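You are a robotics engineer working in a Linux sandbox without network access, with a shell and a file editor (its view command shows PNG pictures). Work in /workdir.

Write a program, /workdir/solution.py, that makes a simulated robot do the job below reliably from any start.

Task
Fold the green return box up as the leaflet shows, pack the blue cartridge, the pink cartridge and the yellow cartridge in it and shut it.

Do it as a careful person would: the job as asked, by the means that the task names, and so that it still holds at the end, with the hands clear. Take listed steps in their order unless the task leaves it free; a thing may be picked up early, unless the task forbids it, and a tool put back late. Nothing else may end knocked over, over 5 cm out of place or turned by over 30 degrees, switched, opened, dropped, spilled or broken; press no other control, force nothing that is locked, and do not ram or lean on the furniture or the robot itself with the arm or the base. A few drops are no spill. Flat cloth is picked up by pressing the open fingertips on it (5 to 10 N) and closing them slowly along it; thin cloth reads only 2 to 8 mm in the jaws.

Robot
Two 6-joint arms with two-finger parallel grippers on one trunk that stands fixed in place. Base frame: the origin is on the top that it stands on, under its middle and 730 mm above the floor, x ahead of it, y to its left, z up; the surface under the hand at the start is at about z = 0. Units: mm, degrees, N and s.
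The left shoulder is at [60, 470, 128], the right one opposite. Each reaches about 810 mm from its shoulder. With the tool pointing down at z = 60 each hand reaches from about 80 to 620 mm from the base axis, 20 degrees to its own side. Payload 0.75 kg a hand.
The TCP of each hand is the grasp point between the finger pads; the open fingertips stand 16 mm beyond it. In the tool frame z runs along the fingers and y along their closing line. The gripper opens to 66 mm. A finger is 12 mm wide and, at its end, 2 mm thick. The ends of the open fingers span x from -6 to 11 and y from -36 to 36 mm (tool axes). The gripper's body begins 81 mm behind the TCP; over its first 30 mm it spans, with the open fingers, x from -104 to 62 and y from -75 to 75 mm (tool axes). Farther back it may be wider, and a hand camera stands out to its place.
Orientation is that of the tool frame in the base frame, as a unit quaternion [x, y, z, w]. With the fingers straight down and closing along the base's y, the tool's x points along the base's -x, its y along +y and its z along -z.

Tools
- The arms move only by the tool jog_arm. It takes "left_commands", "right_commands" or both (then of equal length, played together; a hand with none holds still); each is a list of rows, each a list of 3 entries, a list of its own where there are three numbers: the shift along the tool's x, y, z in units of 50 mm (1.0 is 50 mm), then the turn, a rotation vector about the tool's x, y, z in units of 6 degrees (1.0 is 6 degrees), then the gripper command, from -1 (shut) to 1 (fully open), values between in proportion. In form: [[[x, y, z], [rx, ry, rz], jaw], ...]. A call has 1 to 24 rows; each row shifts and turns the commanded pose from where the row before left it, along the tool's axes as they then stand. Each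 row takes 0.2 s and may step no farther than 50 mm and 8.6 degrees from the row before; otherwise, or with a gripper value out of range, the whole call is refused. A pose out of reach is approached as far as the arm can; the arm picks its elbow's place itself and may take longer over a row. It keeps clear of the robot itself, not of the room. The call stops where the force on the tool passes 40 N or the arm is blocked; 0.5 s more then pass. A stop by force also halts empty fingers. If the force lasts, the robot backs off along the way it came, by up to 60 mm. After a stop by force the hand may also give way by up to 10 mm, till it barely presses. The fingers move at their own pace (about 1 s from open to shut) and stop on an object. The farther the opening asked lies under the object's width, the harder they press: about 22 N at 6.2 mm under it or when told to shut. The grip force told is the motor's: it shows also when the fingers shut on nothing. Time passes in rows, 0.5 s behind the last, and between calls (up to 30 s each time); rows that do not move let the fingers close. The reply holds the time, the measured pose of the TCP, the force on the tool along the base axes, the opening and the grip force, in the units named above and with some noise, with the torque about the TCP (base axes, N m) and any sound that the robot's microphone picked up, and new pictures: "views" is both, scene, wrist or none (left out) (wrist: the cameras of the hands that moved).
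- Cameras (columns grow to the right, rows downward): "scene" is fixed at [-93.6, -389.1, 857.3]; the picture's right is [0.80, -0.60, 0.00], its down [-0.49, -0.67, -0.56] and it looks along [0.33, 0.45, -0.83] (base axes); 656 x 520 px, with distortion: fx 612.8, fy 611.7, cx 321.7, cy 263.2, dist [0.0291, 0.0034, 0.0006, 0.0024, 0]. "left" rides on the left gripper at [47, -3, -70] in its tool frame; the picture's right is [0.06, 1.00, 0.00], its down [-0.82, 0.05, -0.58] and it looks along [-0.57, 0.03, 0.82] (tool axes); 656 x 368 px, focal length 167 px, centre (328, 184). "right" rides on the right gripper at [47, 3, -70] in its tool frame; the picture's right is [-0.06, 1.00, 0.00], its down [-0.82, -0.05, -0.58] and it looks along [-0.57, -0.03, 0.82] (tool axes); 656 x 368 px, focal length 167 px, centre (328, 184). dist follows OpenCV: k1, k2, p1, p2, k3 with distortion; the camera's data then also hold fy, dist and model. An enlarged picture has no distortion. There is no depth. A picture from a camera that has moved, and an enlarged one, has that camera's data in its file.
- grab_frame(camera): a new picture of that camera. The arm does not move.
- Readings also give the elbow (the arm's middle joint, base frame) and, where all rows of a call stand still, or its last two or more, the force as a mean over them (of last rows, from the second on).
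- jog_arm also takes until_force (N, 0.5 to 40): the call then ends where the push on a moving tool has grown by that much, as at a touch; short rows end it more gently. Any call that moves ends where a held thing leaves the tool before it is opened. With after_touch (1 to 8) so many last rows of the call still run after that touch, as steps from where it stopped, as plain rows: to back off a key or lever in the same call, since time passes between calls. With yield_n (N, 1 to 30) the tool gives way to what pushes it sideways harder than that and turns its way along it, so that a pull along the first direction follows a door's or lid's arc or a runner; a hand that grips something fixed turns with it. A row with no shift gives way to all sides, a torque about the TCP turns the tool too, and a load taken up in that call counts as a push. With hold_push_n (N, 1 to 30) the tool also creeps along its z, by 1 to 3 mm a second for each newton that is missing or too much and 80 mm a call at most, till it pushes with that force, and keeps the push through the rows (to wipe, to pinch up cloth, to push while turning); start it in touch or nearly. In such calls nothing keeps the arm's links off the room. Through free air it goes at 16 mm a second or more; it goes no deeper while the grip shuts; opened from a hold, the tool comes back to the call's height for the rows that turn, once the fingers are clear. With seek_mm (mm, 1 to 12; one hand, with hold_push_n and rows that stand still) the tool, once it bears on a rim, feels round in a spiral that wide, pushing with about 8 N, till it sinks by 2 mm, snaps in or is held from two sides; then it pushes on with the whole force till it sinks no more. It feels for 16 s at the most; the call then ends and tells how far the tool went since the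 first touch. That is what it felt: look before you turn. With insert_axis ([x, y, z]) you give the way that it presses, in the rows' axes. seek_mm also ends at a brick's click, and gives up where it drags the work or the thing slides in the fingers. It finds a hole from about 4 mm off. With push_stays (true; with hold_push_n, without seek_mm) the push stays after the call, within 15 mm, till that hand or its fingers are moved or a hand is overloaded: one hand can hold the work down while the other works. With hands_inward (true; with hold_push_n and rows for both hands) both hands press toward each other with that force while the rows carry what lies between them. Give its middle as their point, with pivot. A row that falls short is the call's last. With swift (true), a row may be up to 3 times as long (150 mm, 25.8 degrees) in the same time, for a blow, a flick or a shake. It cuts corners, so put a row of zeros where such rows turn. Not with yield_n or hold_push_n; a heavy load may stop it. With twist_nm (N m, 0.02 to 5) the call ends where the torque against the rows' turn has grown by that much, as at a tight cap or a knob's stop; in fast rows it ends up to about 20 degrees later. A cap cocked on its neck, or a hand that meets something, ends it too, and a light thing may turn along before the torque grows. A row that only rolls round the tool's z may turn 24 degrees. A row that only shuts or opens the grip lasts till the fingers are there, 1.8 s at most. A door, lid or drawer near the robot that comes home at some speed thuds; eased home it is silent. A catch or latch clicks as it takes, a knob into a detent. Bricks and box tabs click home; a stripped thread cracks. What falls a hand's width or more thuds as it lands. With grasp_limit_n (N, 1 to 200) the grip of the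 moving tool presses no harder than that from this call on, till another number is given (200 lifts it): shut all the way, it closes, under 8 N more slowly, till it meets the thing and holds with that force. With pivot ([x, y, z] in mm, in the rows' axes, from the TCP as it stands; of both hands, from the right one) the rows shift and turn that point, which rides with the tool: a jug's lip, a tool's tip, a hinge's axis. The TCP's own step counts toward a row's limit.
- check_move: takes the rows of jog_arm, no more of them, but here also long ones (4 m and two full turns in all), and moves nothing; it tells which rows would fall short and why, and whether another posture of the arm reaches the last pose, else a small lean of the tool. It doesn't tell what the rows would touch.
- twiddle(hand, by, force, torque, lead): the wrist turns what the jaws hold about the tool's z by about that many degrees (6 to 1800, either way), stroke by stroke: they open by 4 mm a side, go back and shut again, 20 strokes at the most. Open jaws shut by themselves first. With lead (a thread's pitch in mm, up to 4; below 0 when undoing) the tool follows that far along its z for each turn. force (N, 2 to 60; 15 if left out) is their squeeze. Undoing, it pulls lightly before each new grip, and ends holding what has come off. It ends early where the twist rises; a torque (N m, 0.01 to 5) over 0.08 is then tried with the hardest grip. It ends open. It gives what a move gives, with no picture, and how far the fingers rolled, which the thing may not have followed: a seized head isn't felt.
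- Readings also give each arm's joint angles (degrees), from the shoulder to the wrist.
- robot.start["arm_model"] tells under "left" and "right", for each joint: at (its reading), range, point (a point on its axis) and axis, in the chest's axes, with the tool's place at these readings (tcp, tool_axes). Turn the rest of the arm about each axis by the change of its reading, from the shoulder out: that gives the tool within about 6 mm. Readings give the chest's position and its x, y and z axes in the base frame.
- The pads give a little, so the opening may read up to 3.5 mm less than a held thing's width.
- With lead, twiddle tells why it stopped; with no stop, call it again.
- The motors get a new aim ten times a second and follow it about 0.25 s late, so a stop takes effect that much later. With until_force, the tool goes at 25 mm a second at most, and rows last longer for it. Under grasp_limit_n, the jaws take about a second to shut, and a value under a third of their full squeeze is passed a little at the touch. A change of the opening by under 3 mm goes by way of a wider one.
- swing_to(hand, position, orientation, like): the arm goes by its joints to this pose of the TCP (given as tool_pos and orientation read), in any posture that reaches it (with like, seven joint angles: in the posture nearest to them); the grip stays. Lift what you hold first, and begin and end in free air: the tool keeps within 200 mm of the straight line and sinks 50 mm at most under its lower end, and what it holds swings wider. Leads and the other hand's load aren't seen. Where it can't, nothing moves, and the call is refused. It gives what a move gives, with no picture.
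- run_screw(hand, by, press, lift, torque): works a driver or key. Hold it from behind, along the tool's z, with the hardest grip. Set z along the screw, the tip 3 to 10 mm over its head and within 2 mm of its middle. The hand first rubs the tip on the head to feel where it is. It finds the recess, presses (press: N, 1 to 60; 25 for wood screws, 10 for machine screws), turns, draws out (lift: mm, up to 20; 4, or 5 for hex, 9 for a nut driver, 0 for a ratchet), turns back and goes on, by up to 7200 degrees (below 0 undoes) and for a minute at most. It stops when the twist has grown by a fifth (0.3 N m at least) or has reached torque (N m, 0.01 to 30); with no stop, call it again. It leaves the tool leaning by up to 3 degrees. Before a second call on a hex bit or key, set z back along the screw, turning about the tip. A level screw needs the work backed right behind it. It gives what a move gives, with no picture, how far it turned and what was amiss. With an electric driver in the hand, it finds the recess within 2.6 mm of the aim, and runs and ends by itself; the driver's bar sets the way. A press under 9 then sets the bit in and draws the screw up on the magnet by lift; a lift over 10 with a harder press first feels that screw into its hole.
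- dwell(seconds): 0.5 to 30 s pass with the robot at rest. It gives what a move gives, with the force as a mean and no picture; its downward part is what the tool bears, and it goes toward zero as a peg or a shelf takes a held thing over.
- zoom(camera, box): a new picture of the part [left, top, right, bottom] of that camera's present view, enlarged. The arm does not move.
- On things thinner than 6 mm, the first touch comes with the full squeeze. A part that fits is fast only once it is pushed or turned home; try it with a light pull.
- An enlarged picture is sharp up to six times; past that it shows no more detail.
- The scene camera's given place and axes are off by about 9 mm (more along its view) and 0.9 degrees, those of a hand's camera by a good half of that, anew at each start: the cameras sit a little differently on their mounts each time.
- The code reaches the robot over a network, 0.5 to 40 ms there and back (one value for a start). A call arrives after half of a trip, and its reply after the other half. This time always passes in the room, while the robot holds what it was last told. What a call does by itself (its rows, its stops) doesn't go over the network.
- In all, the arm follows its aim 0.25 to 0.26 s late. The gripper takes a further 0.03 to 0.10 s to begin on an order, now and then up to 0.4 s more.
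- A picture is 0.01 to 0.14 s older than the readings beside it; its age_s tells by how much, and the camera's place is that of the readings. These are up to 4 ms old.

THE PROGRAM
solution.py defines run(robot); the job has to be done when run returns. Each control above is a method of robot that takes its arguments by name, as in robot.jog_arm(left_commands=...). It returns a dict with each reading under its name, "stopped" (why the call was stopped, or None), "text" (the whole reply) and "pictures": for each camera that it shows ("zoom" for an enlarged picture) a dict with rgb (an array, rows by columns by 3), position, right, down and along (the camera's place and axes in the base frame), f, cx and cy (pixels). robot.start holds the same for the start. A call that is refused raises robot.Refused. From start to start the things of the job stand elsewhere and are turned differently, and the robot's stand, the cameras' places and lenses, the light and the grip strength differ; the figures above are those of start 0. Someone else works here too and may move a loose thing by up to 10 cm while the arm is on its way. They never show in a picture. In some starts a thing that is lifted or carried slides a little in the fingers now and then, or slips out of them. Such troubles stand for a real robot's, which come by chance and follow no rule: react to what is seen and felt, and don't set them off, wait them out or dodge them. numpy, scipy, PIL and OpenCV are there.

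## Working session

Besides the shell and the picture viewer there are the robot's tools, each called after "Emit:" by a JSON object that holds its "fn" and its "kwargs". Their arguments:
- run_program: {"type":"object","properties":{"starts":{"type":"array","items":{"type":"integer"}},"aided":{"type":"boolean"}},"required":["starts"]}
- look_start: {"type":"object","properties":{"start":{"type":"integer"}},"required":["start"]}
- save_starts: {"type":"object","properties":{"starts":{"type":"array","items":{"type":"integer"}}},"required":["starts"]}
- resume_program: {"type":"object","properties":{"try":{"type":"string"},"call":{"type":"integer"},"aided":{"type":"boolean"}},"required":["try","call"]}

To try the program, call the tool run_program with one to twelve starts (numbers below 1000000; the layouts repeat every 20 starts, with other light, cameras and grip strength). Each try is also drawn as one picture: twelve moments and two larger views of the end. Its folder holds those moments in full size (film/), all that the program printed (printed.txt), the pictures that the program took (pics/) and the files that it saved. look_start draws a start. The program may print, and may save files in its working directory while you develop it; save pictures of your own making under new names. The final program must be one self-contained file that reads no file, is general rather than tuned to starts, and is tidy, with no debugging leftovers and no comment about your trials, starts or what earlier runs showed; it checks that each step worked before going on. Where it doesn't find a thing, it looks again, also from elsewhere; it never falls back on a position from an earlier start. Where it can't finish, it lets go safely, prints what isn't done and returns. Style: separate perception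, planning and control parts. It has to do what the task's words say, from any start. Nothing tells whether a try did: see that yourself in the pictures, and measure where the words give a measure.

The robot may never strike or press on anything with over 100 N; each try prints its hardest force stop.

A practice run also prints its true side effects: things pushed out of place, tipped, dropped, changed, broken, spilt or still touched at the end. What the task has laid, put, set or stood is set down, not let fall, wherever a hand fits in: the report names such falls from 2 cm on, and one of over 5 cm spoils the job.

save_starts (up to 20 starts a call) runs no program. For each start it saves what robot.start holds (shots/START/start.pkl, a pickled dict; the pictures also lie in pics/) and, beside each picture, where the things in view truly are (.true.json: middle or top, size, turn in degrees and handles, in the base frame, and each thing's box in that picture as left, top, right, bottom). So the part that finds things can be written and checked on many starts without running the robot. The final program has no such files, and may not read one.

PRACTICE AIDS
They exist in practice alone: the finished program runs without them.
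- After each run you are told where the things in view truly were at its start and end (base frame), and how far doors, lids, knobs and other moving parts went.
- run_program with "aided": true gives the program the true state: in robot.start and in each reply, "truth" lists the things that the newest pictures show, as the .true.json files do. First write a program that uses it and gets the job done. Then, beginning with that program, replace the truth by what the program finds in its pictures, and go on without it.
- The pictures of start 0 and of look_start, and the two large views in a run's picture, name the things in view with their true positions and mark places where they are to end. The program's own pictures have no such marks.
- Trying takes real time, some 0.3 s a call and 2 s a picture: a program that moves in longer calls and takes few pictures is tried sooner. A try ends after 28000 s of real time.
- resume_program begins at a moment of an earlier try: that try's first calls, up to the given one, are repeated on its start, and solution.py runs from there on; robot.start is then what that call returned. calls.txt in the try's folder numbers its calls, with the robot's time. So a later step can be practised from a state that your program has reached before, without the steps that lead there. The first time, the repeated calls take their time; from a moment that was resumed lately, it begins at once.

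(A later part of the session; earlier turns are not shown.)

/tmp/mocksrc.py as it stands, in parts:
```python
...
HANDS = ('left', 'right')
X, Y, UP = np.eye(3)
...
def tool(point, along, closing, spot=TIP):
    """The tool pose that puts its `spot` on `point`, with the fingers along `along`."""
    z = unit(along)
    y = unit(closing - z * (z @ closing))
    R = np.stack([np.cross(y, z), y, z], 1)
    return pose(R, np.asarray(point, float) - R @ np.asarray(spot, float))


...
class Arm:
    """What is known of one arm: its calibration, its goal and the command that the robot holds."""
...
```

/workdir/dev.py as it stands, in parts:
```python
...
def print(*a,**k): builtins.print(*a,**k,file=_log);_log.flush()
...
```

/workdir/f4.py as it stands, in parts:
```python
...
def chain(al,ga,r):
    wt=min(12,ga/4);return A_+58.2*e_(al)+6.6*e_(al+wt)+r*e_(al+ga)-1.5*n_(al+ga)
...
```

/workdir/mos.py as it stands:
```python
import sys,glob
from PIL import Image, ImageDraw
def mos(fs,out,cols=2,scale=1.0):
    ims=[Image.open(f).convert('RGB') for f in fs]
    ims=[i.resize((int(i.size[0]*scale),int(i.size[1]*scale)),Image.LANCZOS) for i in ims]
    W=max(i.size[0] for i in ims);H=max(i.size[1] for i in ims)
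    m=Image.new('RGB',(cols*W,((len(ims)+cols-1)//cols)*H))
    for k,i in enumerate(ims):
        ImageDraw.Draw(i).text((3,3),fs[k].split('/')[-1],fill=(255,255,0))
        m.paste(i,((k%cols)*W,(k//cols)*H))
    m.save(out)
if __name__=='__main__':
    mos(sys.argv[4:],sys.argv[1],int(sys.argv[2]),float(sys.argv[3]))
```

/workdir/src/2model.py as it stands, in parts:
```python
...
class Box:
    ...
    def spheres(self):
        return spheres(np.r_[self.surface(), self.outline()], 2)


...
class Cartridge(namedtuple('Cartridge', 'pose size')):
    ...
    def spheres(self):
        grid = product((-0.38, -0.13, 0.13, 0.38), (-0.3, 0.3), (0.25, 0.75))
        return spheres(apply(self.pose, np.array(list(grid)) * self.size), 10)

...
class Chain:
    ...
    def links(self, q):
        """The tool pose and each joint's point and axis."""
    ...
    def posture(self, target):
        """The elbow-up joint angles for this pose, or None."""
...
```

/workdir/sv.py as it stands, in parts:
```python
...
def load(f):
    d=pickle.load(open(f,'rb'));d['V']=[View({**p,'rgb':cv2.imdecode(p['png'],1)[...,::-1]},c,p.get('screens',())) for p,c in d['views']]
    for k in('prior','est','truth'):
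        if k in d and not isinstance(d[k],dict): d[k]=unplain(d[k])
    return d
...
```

View /workdir/v/a.png

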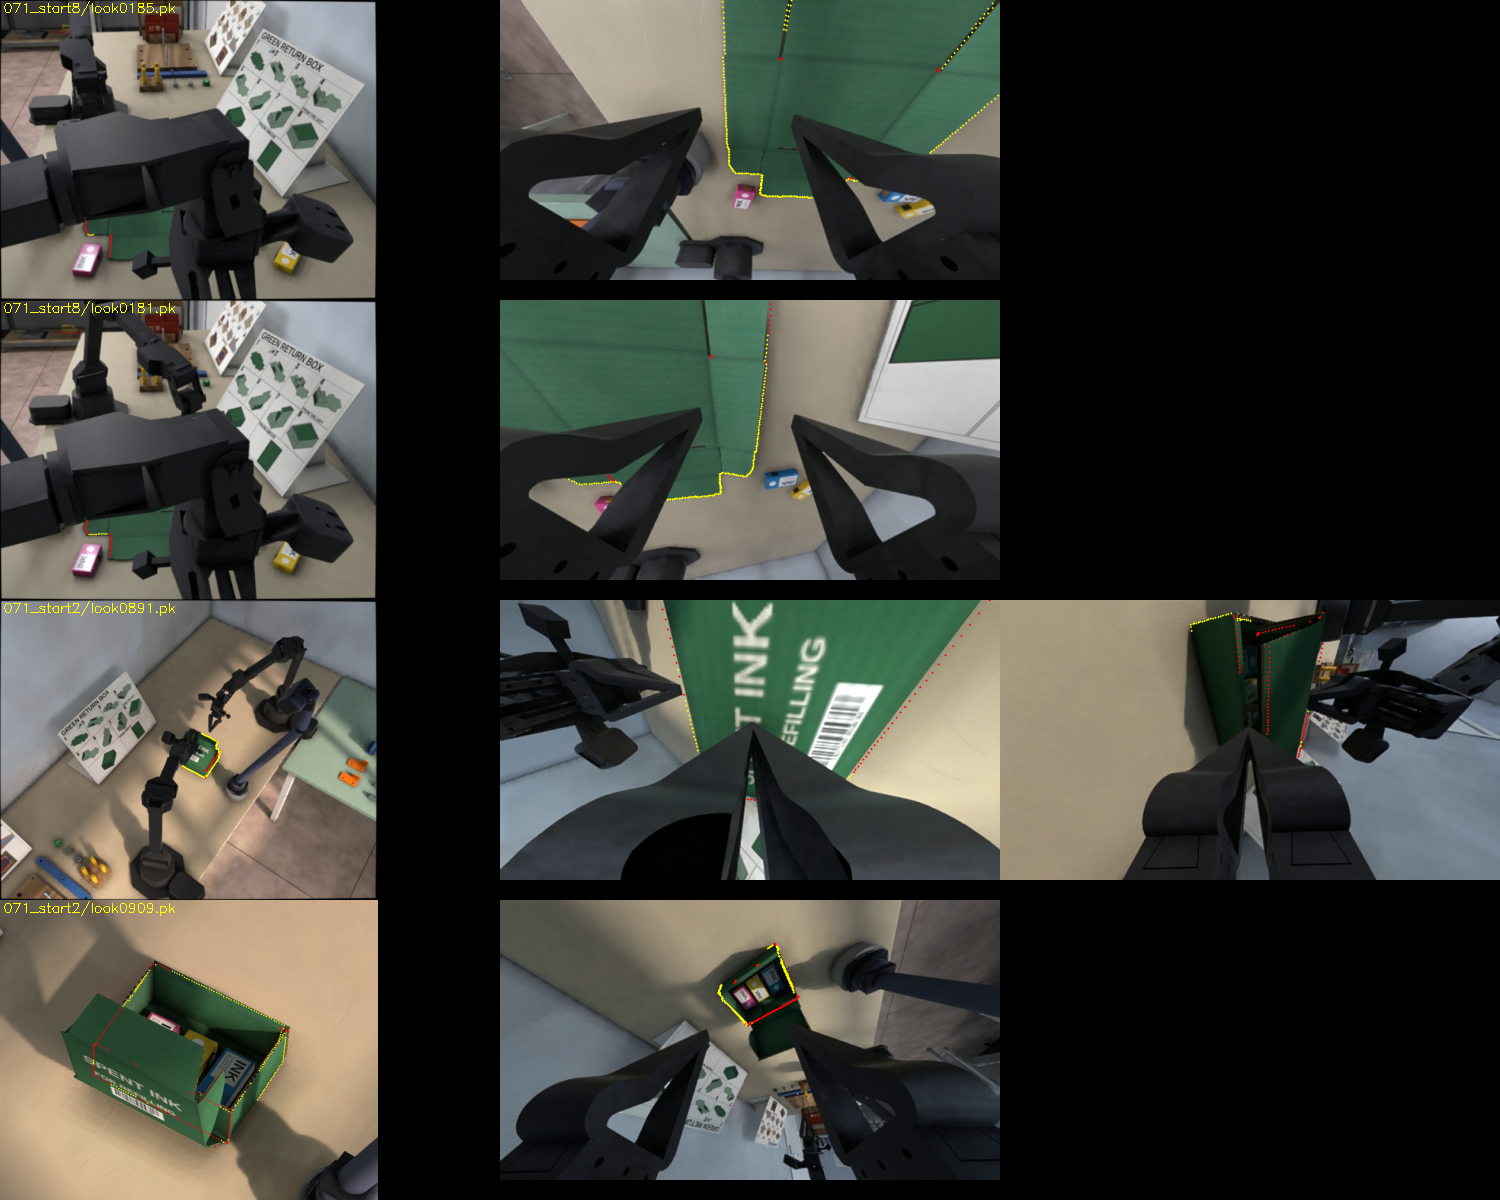

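```bash
cd /workdir; p=runs/071_start3/pics; ls $p | grep png | sort -n | tail -30 | tr '\n' ' '; python mos.py v/a.png 3 0.75 $p/961_zoom.png $p/962_left.png $p/963_right.png $p/965_zoom.png $p/966_left.png $p/967_right.png 2>&1 | tail -1; ls $p/96*
```

```text
1015_zoom.png 1016_left.png 1017_right.png 1018_scene.png 1023_zoom.png 1024_left.png 1025_right.png 1027_zoom.png 1028_left.png 1029_right.png 1041_zoom.png 1042_right.png 1043_scene.png 1049_zoom.png 1050_left.png 1052_zoom.png 1053_left.png 1056_zoom.png 1057_left.png 1058_right.png 1073_zoom.png 1074_left.png 1075_right.png 1076_scene.png 1087_zoom.png 1088_left.png 1089_scene.png 1095_zoom.png 1096_left.png 1097_scene.png FileNotFoundError: [Errno 2] No such file or directory: 'runs/071_start3/pics/965_zoom.png'
runs/071_start3/pics/961_zoom.json
runs/071_start3/pics/961_zoom.png
runs/071_start3/pics/962_left.json
runs/071_start3/pics/962_left.png
runs/071_start3/pics/963_right.json
runs/071_start3/pics/963_right.png
runs/071_start3/pics/966_right.json
runs/071_start3/pics/966_right.png
runs/071_start3/pics/968_right.json
runs/071_start3/pics/968_right.png
```

```bash
cd /workdir; p=runs/071_start3/pics; python mos.py v/a.png 3 0.8 $p/1023_zoom.png $p/1024_left.png $p/1025_right.png $p/1027_zoom.png $p/1028_left.png $p/1029_right.png; sed -n 1,110p src/2model.py
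```

```text
# ---------------------------------------------------------------- models of the things

CARD = 3.0
Panel = namedtuple('Panel', 'parent hinge out width outline')


def cut_blank():
    """The panels of the flat blank: the floor's middle is the origin, x runs across, y toward the lid."""
    def panel(parent, hinge, out, width, outline):
        return Panel(parent, np.array([*hinge, CARD / 2]), np.array([*out, 0.0]), width, np.array(outline, float))

    def mirrored(half):
        return half + [(-x, y) for x, y in half[::-1]]

    panels = {
        'floor': panel(None, (0, 0), (0, 1), 0, mirrored([(81.5, -61.5), (81.5, 61.5)])),
        'front': panel('floor', (0, -61.5), (0, -1), 58.2, mirrored([(83, -61.5), (83, -119.7)])),
        'top': panel('front', (0, -119.7), (0, -1), 6.6, mirrored([(79, -119.7), (79, -126.3)])),
        'inner': panel('top', (0, -126.3), (0, -1), 57.2, mirrored(
            [(79, -126.3), (76, -183.5), (64, -183.5), (63, -186.5), (29, -186.5), (28, -183.5)])),
        'back': panel('floor', (0, 61.5), (0, 1), 58.2, mirrored([(82.5, 61.5), (82.5, 119.7)])),
        'lid': panel('back', (0, 119.7), (0, 1), 112.9, mirrored(
            [(78.5, 119.7), (78.5, 126), (76.7, 126), (76.7, 225), (78.5, 225), (78.5, 232.6)])),
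        'flap': panel('lid', (0, 232.6), (0, 1), 49, mirrored([(73, 232.6), (61, 281.6)])),
    }
    side = [(81.5, -58.3), (140.5, -58.3), (140.5, 58.3), (81.5, 58.3)]
    ear = [(84.5, 58.3), (138.5, 58.3), (138.5, 97), (128.5, 117.3), (84.5, 117.3)]
    wing = [(76.7, 126), (86, 126.5), (98, 134), (110, 149), (127, 180), (127, 205), (78.5, 225), (76.7, 225)]
    for hand, s in (('right', 1), ('left', -1)):
        panels[hand + ' side'] = panel('floor', (81.5 * s, 26), (s, 0), 59, np.multiply(side, (s, 1)))
        panels[hand + ' wing'] = panel('lid', (76.7 * s, 192), (s, 0), 50.3, np.multiply(wing, (s, 1)))
        for end, e in (('back', 1), ('front', -1)):
            panels[f'{hand} {end} ear'] = panel(hand + ' side', (81.5 * s, 58.3 * e), (0, e), 59,
                                                np.multiply(ear, (s, e)))
    return panels


PANELS = cut_blank()
NAMES = list(PANELS)
SIDES = ('right side', 'left side')
WINGS = ('right wing', 'left wing')
EARS = ('right back ear', 'left back ear', 'right front ear', 'left front ear')
ROLL = ('front', 'top', 'inner')


class Card:
    """The blank as a raster of panel numbers, and as points on its faces and along its edges."""
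    CORNER = np.array([-150.0, -200.0])

    def __init__(self):
        self.raster = np.full((1000, 600), -1, np.int16)
        for number, panel in enumerate(PANELS.values()):
            cv2.fillPoly(self.raster, [np.round((panel.outline - self.CORNER) * 32).astype(np.int32)], number, shift=4)
        grid = np.array(list(product(np.arange(-135, 140, 15), np.arange(-180, 280, 15))), float)
        self.face_points = grid[self.panel_at(grid) >= 0]
        self.face_panels = self.panel_at(self.face_points)
        rows = []
        for number, (name, panel) in enumerate(PANELS.items()):
            joined = [i for i, other in enumerate(NAMES) if other == panel.parent or PANELS[other].parent == name]
            for a, b in zip(panel.outline, np.roll(panel.outline, -1, 0)):
                normal = unit([b[1] - a[1], a[0] - b[0]])
                if self.panel_at((a + b) / 2 + 1.2 * normal) == number:
                    normal = -normal
                count = int(np.linalg.norm(b - a) / 3)
                for k in range(count):
                    point = a + (b - a) * (k + 0.5) / count
                    rows.append([number, *point, *normal, self.panel_at(point + 0.8 * normal) not in joined])
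        rows = np.array(rows, float)
        self.edge_panels, self.edge_points = rows[:, 0].astype(int), rows[:, 1:3]
        self.edge_normals, self.edge_cut = rows[:, 3:5], rows[:, 5] > 0

    def panel_at(self, points):
        cells = np.round((np.clip(points, (-149, -199), (149, 299)) - self.CORNER) * 2).astype(int)
        return self.raster[cells[..., 1], cells[..., 0]]


BLANK = Card()


def placed(frames, panels, points, heights=CARD / 2):
    """Where points of the flat blank lie once their panels have these frames."""
    flat = np.column_stack([points, np.broadcast_to(heights, len(points))])
    return np.einsum('nij,nj->ni', frames[panels, :3, :3], flat) + frames[panels, :3, 3]


class Box:
    """Where the box lies and how far each crease is folded."""

    def __init__(self, place, angles=None):
        self.pose = place
        self.angles = {**dict.fromkeys(NAMES, 0.0), **(angles or {})}

    def __getitem__(self, name):
        return self.angles[name]

    def folded(self, angles):
        return Box(self.pose, {**self.angles, **angles})

    def moved(self, place):
        return Box(place, self.angles)

    def frames(self):
        frames = {}
        for name, panel in PANELS.items():
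            frames[name] = self.pose if panel.parent is None else \
                frames[panel.parent] @ turn(np.cross(panel.out, UP), self.angles[name], panel.hinge)
        return np.array(list(frames.values()))

    def surface(self):
        return placed(self.frames(), BLANK.face_panels, BLANK.face_points)
```

View /workdir/v/a.png

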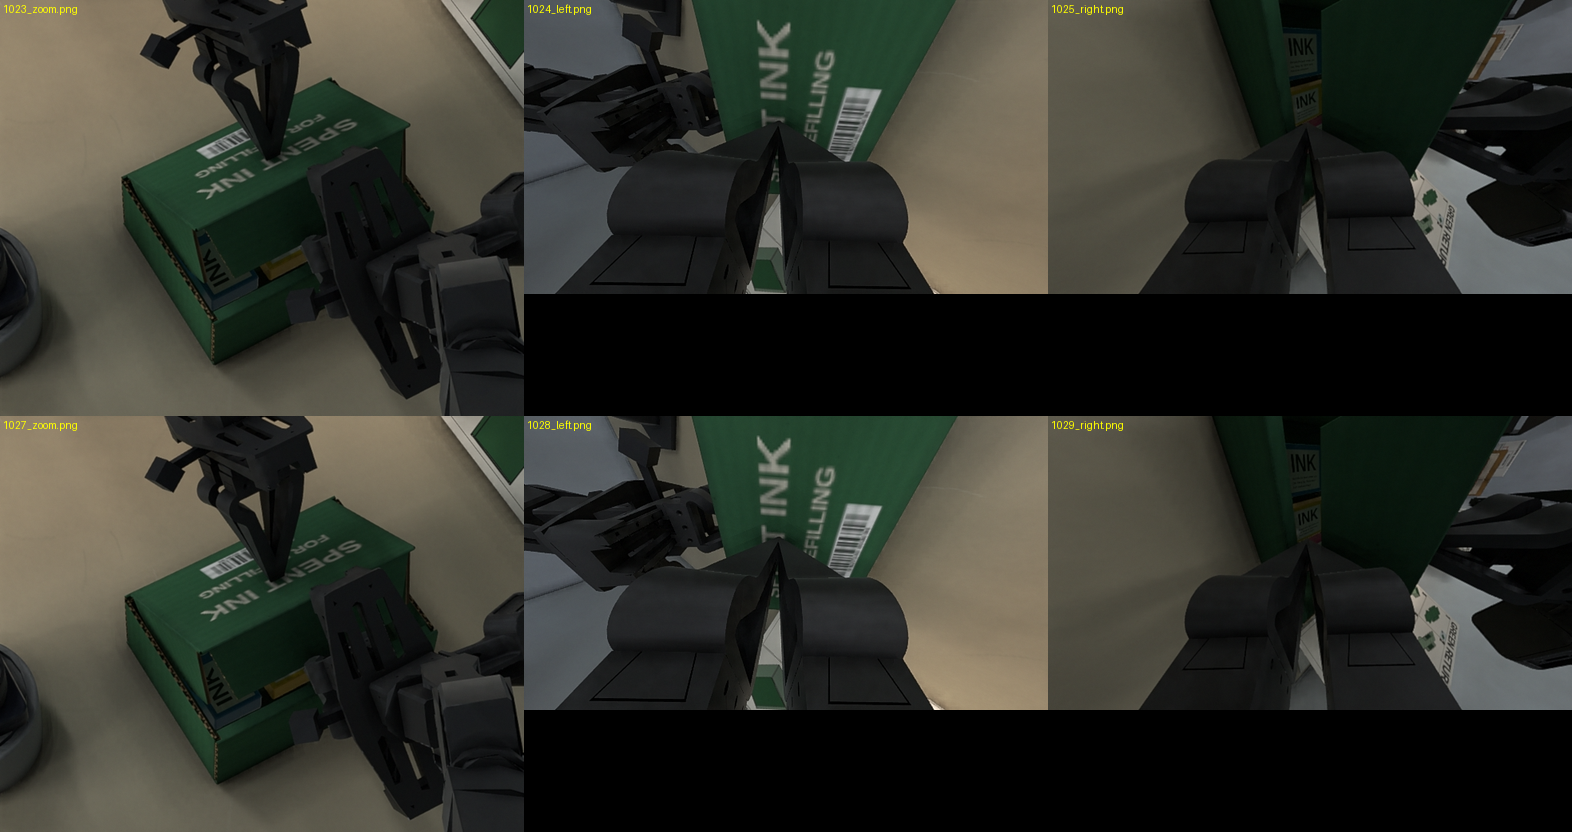

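```bash
cd /workdir; cat > t9.py <<'E'
import pickle,glob
exec(''.join(l for f in sorted(glob.glob('src/[1-7]*.py')) for l in open(f) if '# DEV' not in l))
np.set_printoptions(precision=0,suppress=True,linewidth=200)
P=np.array(list(product(range(80,380,40),range(-200,330,50),[10])),float)
for s in range(20):
    st=pickle.load(open(f'shots/{s}/start.pkl','rb'));eye=np.array(st['pictures']['scene']['position']);o=[]
    for h in HANDS:
        a=Arm(st,h);sd=np.sign(a.chain.shoulder[1]);r=[]
        for x,y,z in((265,410,230),(250,520,200),(190,600,230),(330,470,150),(230,330,150)):
            q=a.chain.posture(tool((x,y*sd,z),-UP,Y))
            if q is None: r.append(-1);continue
            M,pts,_=a.chain.links(q);S=np.r_[a.chain.spheres(q,66),spheres(np.linspace(pts[1],pts[2],7),40)]
            d=(P-eye)/np.linalg.norm(P-eye,axis=1)[:,None];r.append(int(100*(np.linalg.norm(np.cross(d[:,None],S[:,:3]-eye),axis=2)<S[:,3]+8).any(1).mean()))
        o.append(r)
    print(s,eye,a.chain.shoulder,o)
E
python t9.py; grep -a -A1 'back ear' runs/071_start{3,13}/log.txt | cut -c1-150;  grep -a -h -A1 'back ear' runs/071_start*/log.txt | grep -a look | sed 's/.*\] //' | tr '\n' ' '; sed -n 135,150p src/2model.py
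```

```text
0 [ -94. -389.  857.] [  60. -470.  128.] [[0, 0, 0, 0, 0], [0, 0, 0, 0, 2]]
1 [  17. -469.  823.] [  60. -470.  128.] [[0, 0, 0, 0, 0], [0, 0, 0, 0, 5]]
2 [-312.  792. 1525.] [  60. -470.  128.] [[7, 5, 11, 6, 14], [0, 0, 0, 0, 0]]
3 [-135. -570. 1102.] [  60. -470.  128.] [[0, 0, 0, 0, 0], [0, 0, 0, 0, 4]]
4 [-156. -297.  750.] [  60. -470.  128.] [[0, 0, 0, 0, 0], [0, 0, 0, 0, 0]]
5 [-116. -146. 1336.] [  60. -470.  128.] [[0, 0, 0, 0, 0], [0, 0, 0, 0, 0]]
6 [ -1. 201. 981.] [  60. -470.  128.] [[0, 0, 0, 0, 4], [0, 0, 0, 0, 0]]
7 [-504. -636.  845.] [  60. -470.  128.] [[0, 0, 0, 0, 0], [0, 1, 6, 0, 0]]
8 [ 230. -635.  586.] [  60. -470.  128.] [[0, 0, 0, 0, 0], [89, 44, 0, 46, 90]]
9 [-660. -530.  858.] [  60. -470.  128.] [[0, 0, 0, 0, 0], [0, 0, 0, 0, 0]]
10 [-165. -353.  845.] [  60. -470.  128.] [[0, 0, 0, 0, 0], [0, 0, 0, 0, 1]]
11 [-230. -444.  678.] [  60. -470.  128.] [[0, 0, 0, 0, 0], [0, 0, 3, 0, 0]]
12 [-176. -571.  639.] [  60. -470.  128.] [[0, 0, 0, 0, 0], [3, 27, 47, 1, 1]]
13 [ -73. -444.  767.] [  60. -470.  128.] [[0, 0, 0, 0, 0], [0, 0, 0, 0, 3]]
14 [-269.  790. 1028.] [  60. -470.  128.] [[23, 30, 40, 20, 21], [0, 0, 0, 0, 0]]
15 [-402. -367.  682.] [  60. -470.  128.] [[0, 0, 0, 0, 0], [0, 0, 0, 0, 0]]
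16 [-536. -472.  982.] [  60. -470.  128.] [[0, 0, 0, 0, 0], [0, 0, 0, 0, 0]]
17 [-460.  891.  847.] [  60. -470.  128.] [[22, 31, 37, 15, 14], [0, 0, 0, 0, 0]]
18 [ -52. -458.  745.] [  60. -470.  128.] [[0, 0, 0, 0, 0], [0, 0, 0, 0, 3]]
19 [-156. -402.  814.] [  60. -470.  128.] [[0, 0, 0, 0, 0], [0, 0, 0, 0, 1]]
runs/071_start3/log.txt:#340 ear right back ear 164 2.4 [ 0.8 -2.4  0.4] T[217 63 -4] RS86 RBE157 RFE-16 LS86 LBE-12 LFE-12
runs/071_start3/log.txt-#347   look3 712/206 d[2.0 -1.4 -0.7] RBE91/92
--
runs/071_start3/log.txt:#371 ear left back ear 164 3.1 [-2.1  0.2  0.7] T[218 67 -4] RS88 RBE92 RFE-16 LS81 LBE156 LFE-12
runs/071_start3/log.txt-#378   look3 721/380 d[2.3 -2.4 -0.5] LBE92/93
--
runs/071_start13/log.txt:#358 ear right back ear 164 2.7 [ 2.5 -0.1 -0.3] T[233 55 -1] RS88 RBE159 RFE-15 LBE-21 LFE-22
runs/071_start13/log.txt-#365   look3 695/188 d[-1.0 0.9 -0.5] RBE92/92
--
runs/071_start13/log.txt:#391 ear left back ear 164 2.2 [-4.3 -3.4 -1.1] T[234 57 -1] RS88 RBE92 RFE-15 LBE157 LFE-21
runs/071_start13/log.txt-#398   look3 659/345 d[-0.8 0.3 -0.3] LBE92/92
RBE91/91 LBE93/93 RBE92/91 LBE95/93 RBE92/92 LBE92/92 RBE95/93 LBE95/93 RBE94/93 LBE92/93 RBE95/94 LS119/88 LBE-21/-14 LFE-24/-14 LS109/88 LBE107/93 LFE-29/-14 RBE91/92 LBE92/93 RBE92/92 LBE93/93 RBE94/93 LS122/89 LBE-1/-18 LFE-26/-18 LS121/89 LBE95/93 LFE-27/-18 RBE94/93 RFE-42/-14 RFE-42/-14 LBE95/93 RBE92/92 LBE96/94 
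def on_leaflet(spots):
    """Points of the sheet in the frame of its lower edge's middle; x runs away from the reader."""
    across, up = np.asarray(spots, float).T
    return np.column_stack([up * sind(LEAFLET_LEAN), -across, up * cosd(LEAFLET_LEAN)])


class Room:
    """What is known of the things on the top."""
    MAST = spheres([(0, 0, z) for z in range(20, 620, 20)], [46] * 3 + [24] * 27)
    FEET = spheres([(60, y, z) for y in (-470, 470) for z in (0, 60, 120)], [80, 65, 60] * 2)
    SHEET = np.r_[on_leaflet(list(product(range(-210, 211, 21), range(0, 304, 20)))),
                  list(product(range(30, 200, 32), range(-210, 211, 30), [0]))]

    def __init__(self):
        self.box = None
```

```bash
cd /workdir && wc -l src/*.py && cat src/1geo.py src/2model.py
```

```text
   134 src/1geo.py
   271 src/2model.py
   435 src/3vision.py
   408 src/4plan.py
   204 src/5hands.py
   539 src/6skills.py
   160 src/7job.py
  2151 total
"""Folds the green return box up, packs the three cartridges in it and shuts it."""
import re
from collections import namedtuple
from contextlib import suppress
from itertools import product

import cv2
import numpy as np
from scipy.optimize import least_squares
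from scipy.spatial.distance import cdist
from scipy.spatial.transform import Rotation

HANDS = ('left', 'right')
X, Y, UP = np.eye(3)


class Trouble(Exception):
    """A step could not be done."""


class Blocked(Trouble):
    """The robot cut a move short."""


# ---------------------------------------------------------------- geometry

def unit(v):
    v = np.asarray(v, float)
    return v / np.linalg.norm(v)


def sind(a):
    return np.sin(np.radians(a))


def cosd(a):
    return np.cos(np.radians(a))


def rot(vector):
    return cv2.Rodrigues(np.asarray(vector, float))[0]


def rotvec(R):
    return Rotation.from_matrix(R).as_rotvec()


def pose(R=None, p=(0, 0, 0)):
    M = np.eye(4)
    if R is not None:
        M[:3, :3] = R
    M[:3, 3] = p
    return M


def inverse(M):
    return pose(M[:3, :3].T, -M[:3, :3].T @ M[:3, 3])


def apply(M, points):
    return np.asarray(points, float) @ M[:3, :3].T + M[:3, 3]


def shift(x=0.0, y=0.0, z=0.0):
    return pose(None, (x, y, z))


def turn(axis, degrees, about=(0, 0, 0)):
    R = rot(unit(axis) * np.radians(degrees))
    return pose(R, about - R @ np.asarray(about, float))


def planar(x, y, yaw):
    return shift(x, y) @ turn(UP, yaw)


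def yaw_of(M):
    return np.degrees(np.arctan2(M[1, 0], M[0, 0]))


def wrap(degrees, period=360):
    return (degrees + period / 2) % period - period / 2


def nudge(values):
    """A small motion from a shift (mm) and a rotation vector (degrees)."""
    return pose(rot(np.radians(values[3:])), values[:3])


def between(A, B, s):
    return pose(A[:3, :3] @ rot(s * rotvec(A[:3, :3].T @ B[:3, :3])), A[:3, 3] + s * (B[:3, 3] - A[:3, 3]))


def steps(stops, count):
    """Values that lead from the first stop through the others, `count` of them to each."""
    return [value for a, b in zip(stops, stops[1:]) for value in np.linspace(a, b, count + 1)[1:]]


def apart(A, B):
    """Distance (mm) and angle (degrees) between two poses."""
    return np.linalg.norm(A[:3, 3] - B[:3, 3]), np.degrees(np.linalg.norm(rotvec(A[:3, :3].T @ B[:3, :3])))


def nearest_rotation(columns):
    u, _, v = np.linalg.svd(columns)
    return u @ v


TIP = (2.5, 0, 16)


def lean(toward_x, toward_y):
    """A downward direction that leans by these angles toward +x and +y."""
    return unit([np.tan(np.radians(toward_x)), np.tan(np.radians(toward_y)), -1])


def tool(point, along, closing, spot=TIP):
    """The tool pose that puts its `spot` on `point`, with the fingers along `along`."""
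    z = unit(along)
    y = unit(closing - z * (z @ closing))
    R = np.stack([np.cross(y, z), y, z], 1)
    return pose(R, np.asarray(point, float) - R @ np.asarray(spot, float))


def spheres(points, radii):
    points = np.reshape(points, (-1, 3))
    return np.column_stack([points, np.broadcast_to(radii, len(points))])


def gap(these, those):
    """The least distance between two sets of spheres."""
    return (cdist(these[:, :3], those[:, :3]) - these[:, 3:] - those[:, 3]).min(initial=1000.0)


# ---------------------------------------------------------------- models of the things

CARD = 3.0
Panel = namedtuple('Panel', 'parent hinge out width outline')


def cut_blank():
    """The panels of the flat blank: the floor's middle is the origin, x runs across, y toward the lid."""
    def panel(parent, hinge, out, width, outline):
        return Panel(parent, np.array([*hinge, CARD / 2]), np.array([*out, 0.0]), width, np.array(outline, float))

    def mirrored(half):
        return half + [(-x, y) for x, y in half[::-1]]

    panels = {
        'floor': panel(None, (0, 0), (0, 1), 0, mirrored([(81.5, -61.5), (81.5, 61.5)])),
        'front': panel('floor', (0, -61.5), (0, -1), 58.2, mirrored([(83, -61.5), (83, -119.7)])),
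        'top': panel('front', (0, -119.7), (0, -1), 6.6, mirrored([(79, -119.7), (79, -126.3)])),
        'inner': panel('top', (0, -126.3), (0, -1), 57.2, mirrored(
            [(79, -126.3), (76, -183.5), (64, -183.5), (63, -186.5), (29, -186.5), (28, -183.5)])),
        'back': panel('floor', (0, 61.5), (0, 1), 58.2, mirrored([(82.5, 61.5), (82.5, 119.7)])),
        'lid': panel('back', (0, 119.7), (0, 1), 112.9, mirrored(
            [(78.5, 119.7), (78.5, 126), (76.7, 126), (76.7, 225), (78.5, 225), (78.5, 232.6)])),
        'flap': panel('lid', (0, 232.6), (0, 1), 49, mirrored([(73, 232.6), (61, 281.6)])),
    }
    side = [(81.5, -58.3), (140.5, -58.3), (140.5, 58.3), (81.5, 58.3)]
    ear = [(84.5, 58.3), (138.5, 58.3), (138.5, 97), (128.5, 117.3), (84.5, 117.3)]
    wing = [(76.7, 126), (86, 126.5), (98, 134), (110, 149), (127, 180), (127, 205), (78.5, 225), (76.7, 225)]
    for hand, s in (('right', 1), ('left', -1)):
        panels[hand + ' side'] = panel('floor', (81.5 * s, 26), (s, 0), 59, np.multiply(side, (s, 1)))
        panels[hand + ' wing'] = panel('lid', (76.7 * s, 192), (s, 0), 50.3, np.multiply(wing, (s, 1)))
        for end, e in (('back', 1), ('front', -1)):
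            panels[f'{hand} {end} ear'] = panel(hand + ' side', (81.5 * s, 58.3 * e), (0, e), 59,
                                                np.multiply(ear, (s, e)))
    return panels


PANELS = cut_blank()
NAMES = list(PANELS)
SIDES = ('right side', 'left side')
WINGS = ('right wing', 'left wing')
EARS = ('right back ear', 'left back ear', 'right front ear', 'left front ear')
ROLL = ('front', 'top', 'inner')


class Card:
    """The blank as a raster of panel numbers, and as points on its faces and along its edges."""
    CORNER = np.array([-150.0, -200.0])

    def __init__(self):
        self.raster = np.full((1000, 600), -1, np.int16)
        for number, panel in enumerate(PANELS.values()):
            cv2.fillPoly(self.raster, [np.round((panel.outline - self.CORNER) * 32).astype(np.int32)], number, shift=4)
        grid = np.array(list(product(np.arange(-135, 140, 15), np.arange(-180, 280, 15))), float)
        self.face_points = grid[self.panel_at(grid) >= 0]
        self.face_panels = self.panel_at(self.face_points)
        rows = []
        for number, (name, panel) in enumerate(PANELS.items()):
            joined = [i for i, other in enumerate(NAMES) if other == panel.parent or PANELS[other].parent == name]
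            for a, b in zip(panel.outline, np.roll(panel.outline, -1, 0)):
                normal = unit([b[1] - a[1], a[0] - b[0]])
                if self.panel_at((a + b) / 2 + 1.2 * normal) == number:
                    normal = -normal
                count = int(np.linalg.norm(b - a) / 3)
                for k in range(count):
                    point = a + (b - a) * (k + 0.5) / count
                    rows.append([number, *point, *normal, self.panel_at(point + 0.8 * normal) not in joined])
        rows = np.array(rows, float)
        self.edge_panels, self.edge_points = rows[:, 0].astype(int), rows[:, 1:3]
        self.edge_normals, self.edge_cut = rows[:, 3:5], rows[:, 5] > 0

    def panel_at(self, points):
        cells = np.round((np.clip(points, (-149, -199), (149, 299)) - self.CORNER) * 2).astype(int)
        return self.raster[cells[..., 1], cells[..., 0]]


BLANK = Card()


def placed(frames, panels, points, heights=CARD / 2):
    """Where points of the flat blank lie once their panels have these frames."""
    flat = np.column_stack([points, np.broadcast_to(heights, len(points))])
    return np.einsum('nij,nj->ni', frames[panels, :3, :3], flat) + frames[panels, :3, 3]


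class Box:
    """Where the box lies and how far each crease is folded."""

    def __init__(self, place, angles=None):
        self.pose = place
        self.angles = {**dict.fromkeys(NAMES, 0.0), **(angles or {})}

    def __getitem__(self, name):
        return self.angles[name]

    def folded(self, angles):
        return Box(self.pose, {**self.angles, **angles})

    def moved(self, place):
        return Box(place, self.angles)

    def frames(self):
        frames = {}
        for name, panel in PANELS.items():
            frames[name] = self.pose if panel.parent is None else \
                frames[panel.parent] @ turn(np.cross(panel.out, UP), self.angles[name], panel.hinge)
        return np.array(list(frames.values()))

    def surface(self):
        return placed(self.frames(), BLANK.face_panels, BLANK.face_points)

    def outline(self):
        return placed(self.frames(), BLANK.edge_panels[::4], BLANK.edge_points[::4])

    def spheres(self):
        return spheres(np.r_[self.surface(), self.outline()], 2)


CARTRIDGE = np.array([66.0, 39.0, 16.0])
COLOURS = ('blue', 'pink', 'yellow')
LEAFLET_LEAN = 28.0


class Cartridge(namedtuple('Cartridge', 'pose size')):
    """A cartridge: the frame under its middle, with x along it, and its size as it lies."""

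    def spheres(self):
        grid = product((-0.38, -0.13, 0.13, 0.38), (-0.3, 0.3), (0.25, 0.75))
        return spheres(apply(self.pose, np.array(list(grid)) * self.size), 10)

    def lying_like(self, other):
        """Its pose, end for end if that is nearer to the other pose."""
        return planar(*self.pose[:2, 3], yaw_of(other) + wrap(yaw_of(self.pose) - yaw_of(other), 180))


def on_leaflet(spots):
    """Points of the sheet in the frame of its lower edge's middle; x runs away from the reader."""
    across, up = np.asarray(spots, float).T
    return np.column_stack([up * sind(LEAFLET_LEAN), -across, up * cosd(LEAFLET_LEAN)])


class Room:
    """What is known of the things on the top."""
    MAST = spheres([(0, 0, z) for z in range(20, 620, 20)], [46] * 3 + [24] * 27)
    FEET = spheres([(60, y, z) for y in (-470, 470) for z in (0, 60, 120)], [80, 65, 60] * 2)
    SHEET = np.r_[on_leaflet(list(product(range(-210, 211, 21), range(0, 304, 20)))),
                  list(product(range(30, 200, 32), range(-210, 211, 30), [0]))]

    def __init__(self):
        self.box = None
        self.leaflet = None
        self.cartridges = {}

    def sheet(self):
        return spheres(np.empty((0, 3)) if self.leaflet is None else apply(self.leaflet, self.SHEET), 5)

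    def furniture(self):
        return np.r_[self.MAST, self.FEET, self.sheet()]

    def loose(self, but=None):
        return np.concatenate([np.empty((0, 4))] + [cartridge.spheres() for colour, cartridge in
                                                    self.cartridges.items() if colour != but])

    def everything(self):
        return np.r_[self.furniture(), self.loose(), self.box.spheres() if self.box else np.empty((0, 4))]

    def packed(self, colour):
        x, y, _ = apply(inverse(self.box.pose), self.cartridges[colour].pose[:3, 3])
        return self.box['front'] > 70 and abs(x) < 70 and abs(y) < 50


CAMERAS = np.array([(50, 0, -75, 20), (-80, 0, -122, 34), (-45, 0, -125, 25)], float)
PALM = np.array([(0, 58, -92, 30), (0, -58, -92, 30), (0, 0, -95, 34), (0, 0, -145, 40), (0, 0, -200, 48)], float)


def hand_spheres(M, opening):
    """A gripper as spheres: its two cameras first, then its palm and its fingers."""
    fingers = [(2, side * (opening / 2 + out), z, radius) for side in (1, -1)
               for out, z, radius in ((8, -55, 24), (5, -20, 14), (2, 8, 8))]
    parts = np.r_[CAMERAS, PALM, fingers]
    return spheres(apply(M, parts[:, :3]), parts[:, 3])


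class Chain:
    """Kinematics of one arm, and how its soft joints trail their command."""
    USED = [0, 1, 3, 4, 5, 6]
    COMPLIANCE = np.radians([0.62, 0.165, 0.165, 0.78, 0.6, 1.5])
    FRICTION = np.radians([0.30, 0.24, 0.47, 0.18, 0.16, 0.33])
    FRICTION_PER_NM = np.radians([0, 0.07, 0, 0, 0, 0])
    MASSES = np.array([0, 0.8, 0.32, 0.41, 0.12, 0.6])

    def __init__(self, start, hand):
        model = start['arm_model'][hand]
        chest = np.array([0, 0, round(start['chest position'][2])])
        self.at = np.radians(model['at'])[self.USED]
        self.limits = np.radians(model['range'])[self.USED]
        self.points = np.array(model['point'])[self.USED] + chest
        self.axes = np.array([unit(model['axis'][i]) for i in self.USED])
        self.home = pose(nearest_rotation(np.array(model['tool_axes']).T), model['tcp'] + chest)
        self.shoulder = self.points[1]

    def links(self, q):
        """The tool pose and each joint's point and axis."""
        R, p = np.eye(3), np.zeros(3)
        points, axes = np.empty((6, 3)), np.empty((6, 3))
        for i in range(6):
            points[i], axes[i] = R @ self.points[i] + p, R @ self.axes[i]
            step = rot(self.axes[i] * (q[i] - self.at[i]))
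            R = R @ step
            p = points[i] - R @ self.points[i]
        return pose(R, p) @ self.home, points, axes

    def forward(self, q):
        return self.links(q)[0]

    def spheres(self, q, opening):
        """The hand and the forearm."""
        M, points, _ = self.links(q)
        return np.r_[hand_spheres(M, opening), spheres(np.linspace(points[2], points[4], 7), 36)]

    def solve(self, target, q):
        """Joint angles near q for this pose, or None if it is out of reach."""
        q = np.array(q, float)
        for _ in range(40):
            M, points, axes = self.links(q)
            error = np.r_[target[:3, 3] - M[:3, 3], 200 * rotvec(target[:3, :3] @ M[:3, :3].T)]
            if np.abs(error).max() < 0.02:
                return q
            J = np.r_[np.cross(axes, M[:3, 3] - points).T, 200 * axes.T]
            step = np.linalg.solve(J.T @ J + 4 * np.eye(6), J.T @ error)
            q += step * min(1, 0.4 / np.abs(step).max())
        return None

    def posture(self, target):
        """The elbow-up joint angles for this pose, or None."""
        wrist = apply(target, (0, 0, -200)) - self.shoulder
        home = self.points[4] - self.shoulder
        q = np.radians([0, 20, 85, 0, 75, 0])
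        q[0] = self.at[0] + self.axes[0, 2] * np.radians(wrap(np.degrees(
            np.arctan2(wrist[1], wrist[0]) - np.arctan2(home[1], home[0]))))
        roll = self.forward(q)[:3, :3].T @ target[:3, :3]
        q[5] = np.arctan2(roll[1, 0] - roll[0, 1], roll[0, 0] + roll[1, 1]) * np.sign(self.axes[5] @ self.home[:3, 2])
        q = self.solve(target, q)
        if q is None:
            return None
        q[[3, 5]] = np.radians(wrap(np.degrees(q[[3, 5]])))
        return q if self.allows(q) else None

    def along(self, poses, q=None, margin=2.0):
        """Joint angles for one pose after the other, or None."""
        path = [self.posture(poses[0]) if q is None else q]
        for target in poses:
            path.append(None if path[-1] is None else self.solve(target, path[-1]))
            if not self.allows(path[-1], margin):
                return None
        return path[1:]

    def allows(self, q, margin=2.0):
        margin = np.radians([margin, margin, margin + 12, margin, margin, margin])
        return q is not None and np.all(q > self.limits[:, 0] + margin) and np.all(q < self.limits[:, 1] - margin)

    def loading(self, q, push):
        """How far the command must lead to bear the weight and push with the fingertips; and the dead band."""
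        M, points, axes = self.links(q)
        centres = np.r_[(points[:-1] + points[1:]) / 2, [apply(M, (-15, 0, -100))]]
        weight = np.array([axes[j] @ np.cross(self.MASSES[j:] @ (centres[j:] - points[j]), -9.81e-3 * UP)
                           for j in range(6)])
        torque = np.cross(axes, apply(M, TIP) - points) @ push / 1000 - weight
        return self.COMPLIANCE * torque, self.FRICTION + self.FRICTION_PER_NM * np.abs(torque)
```

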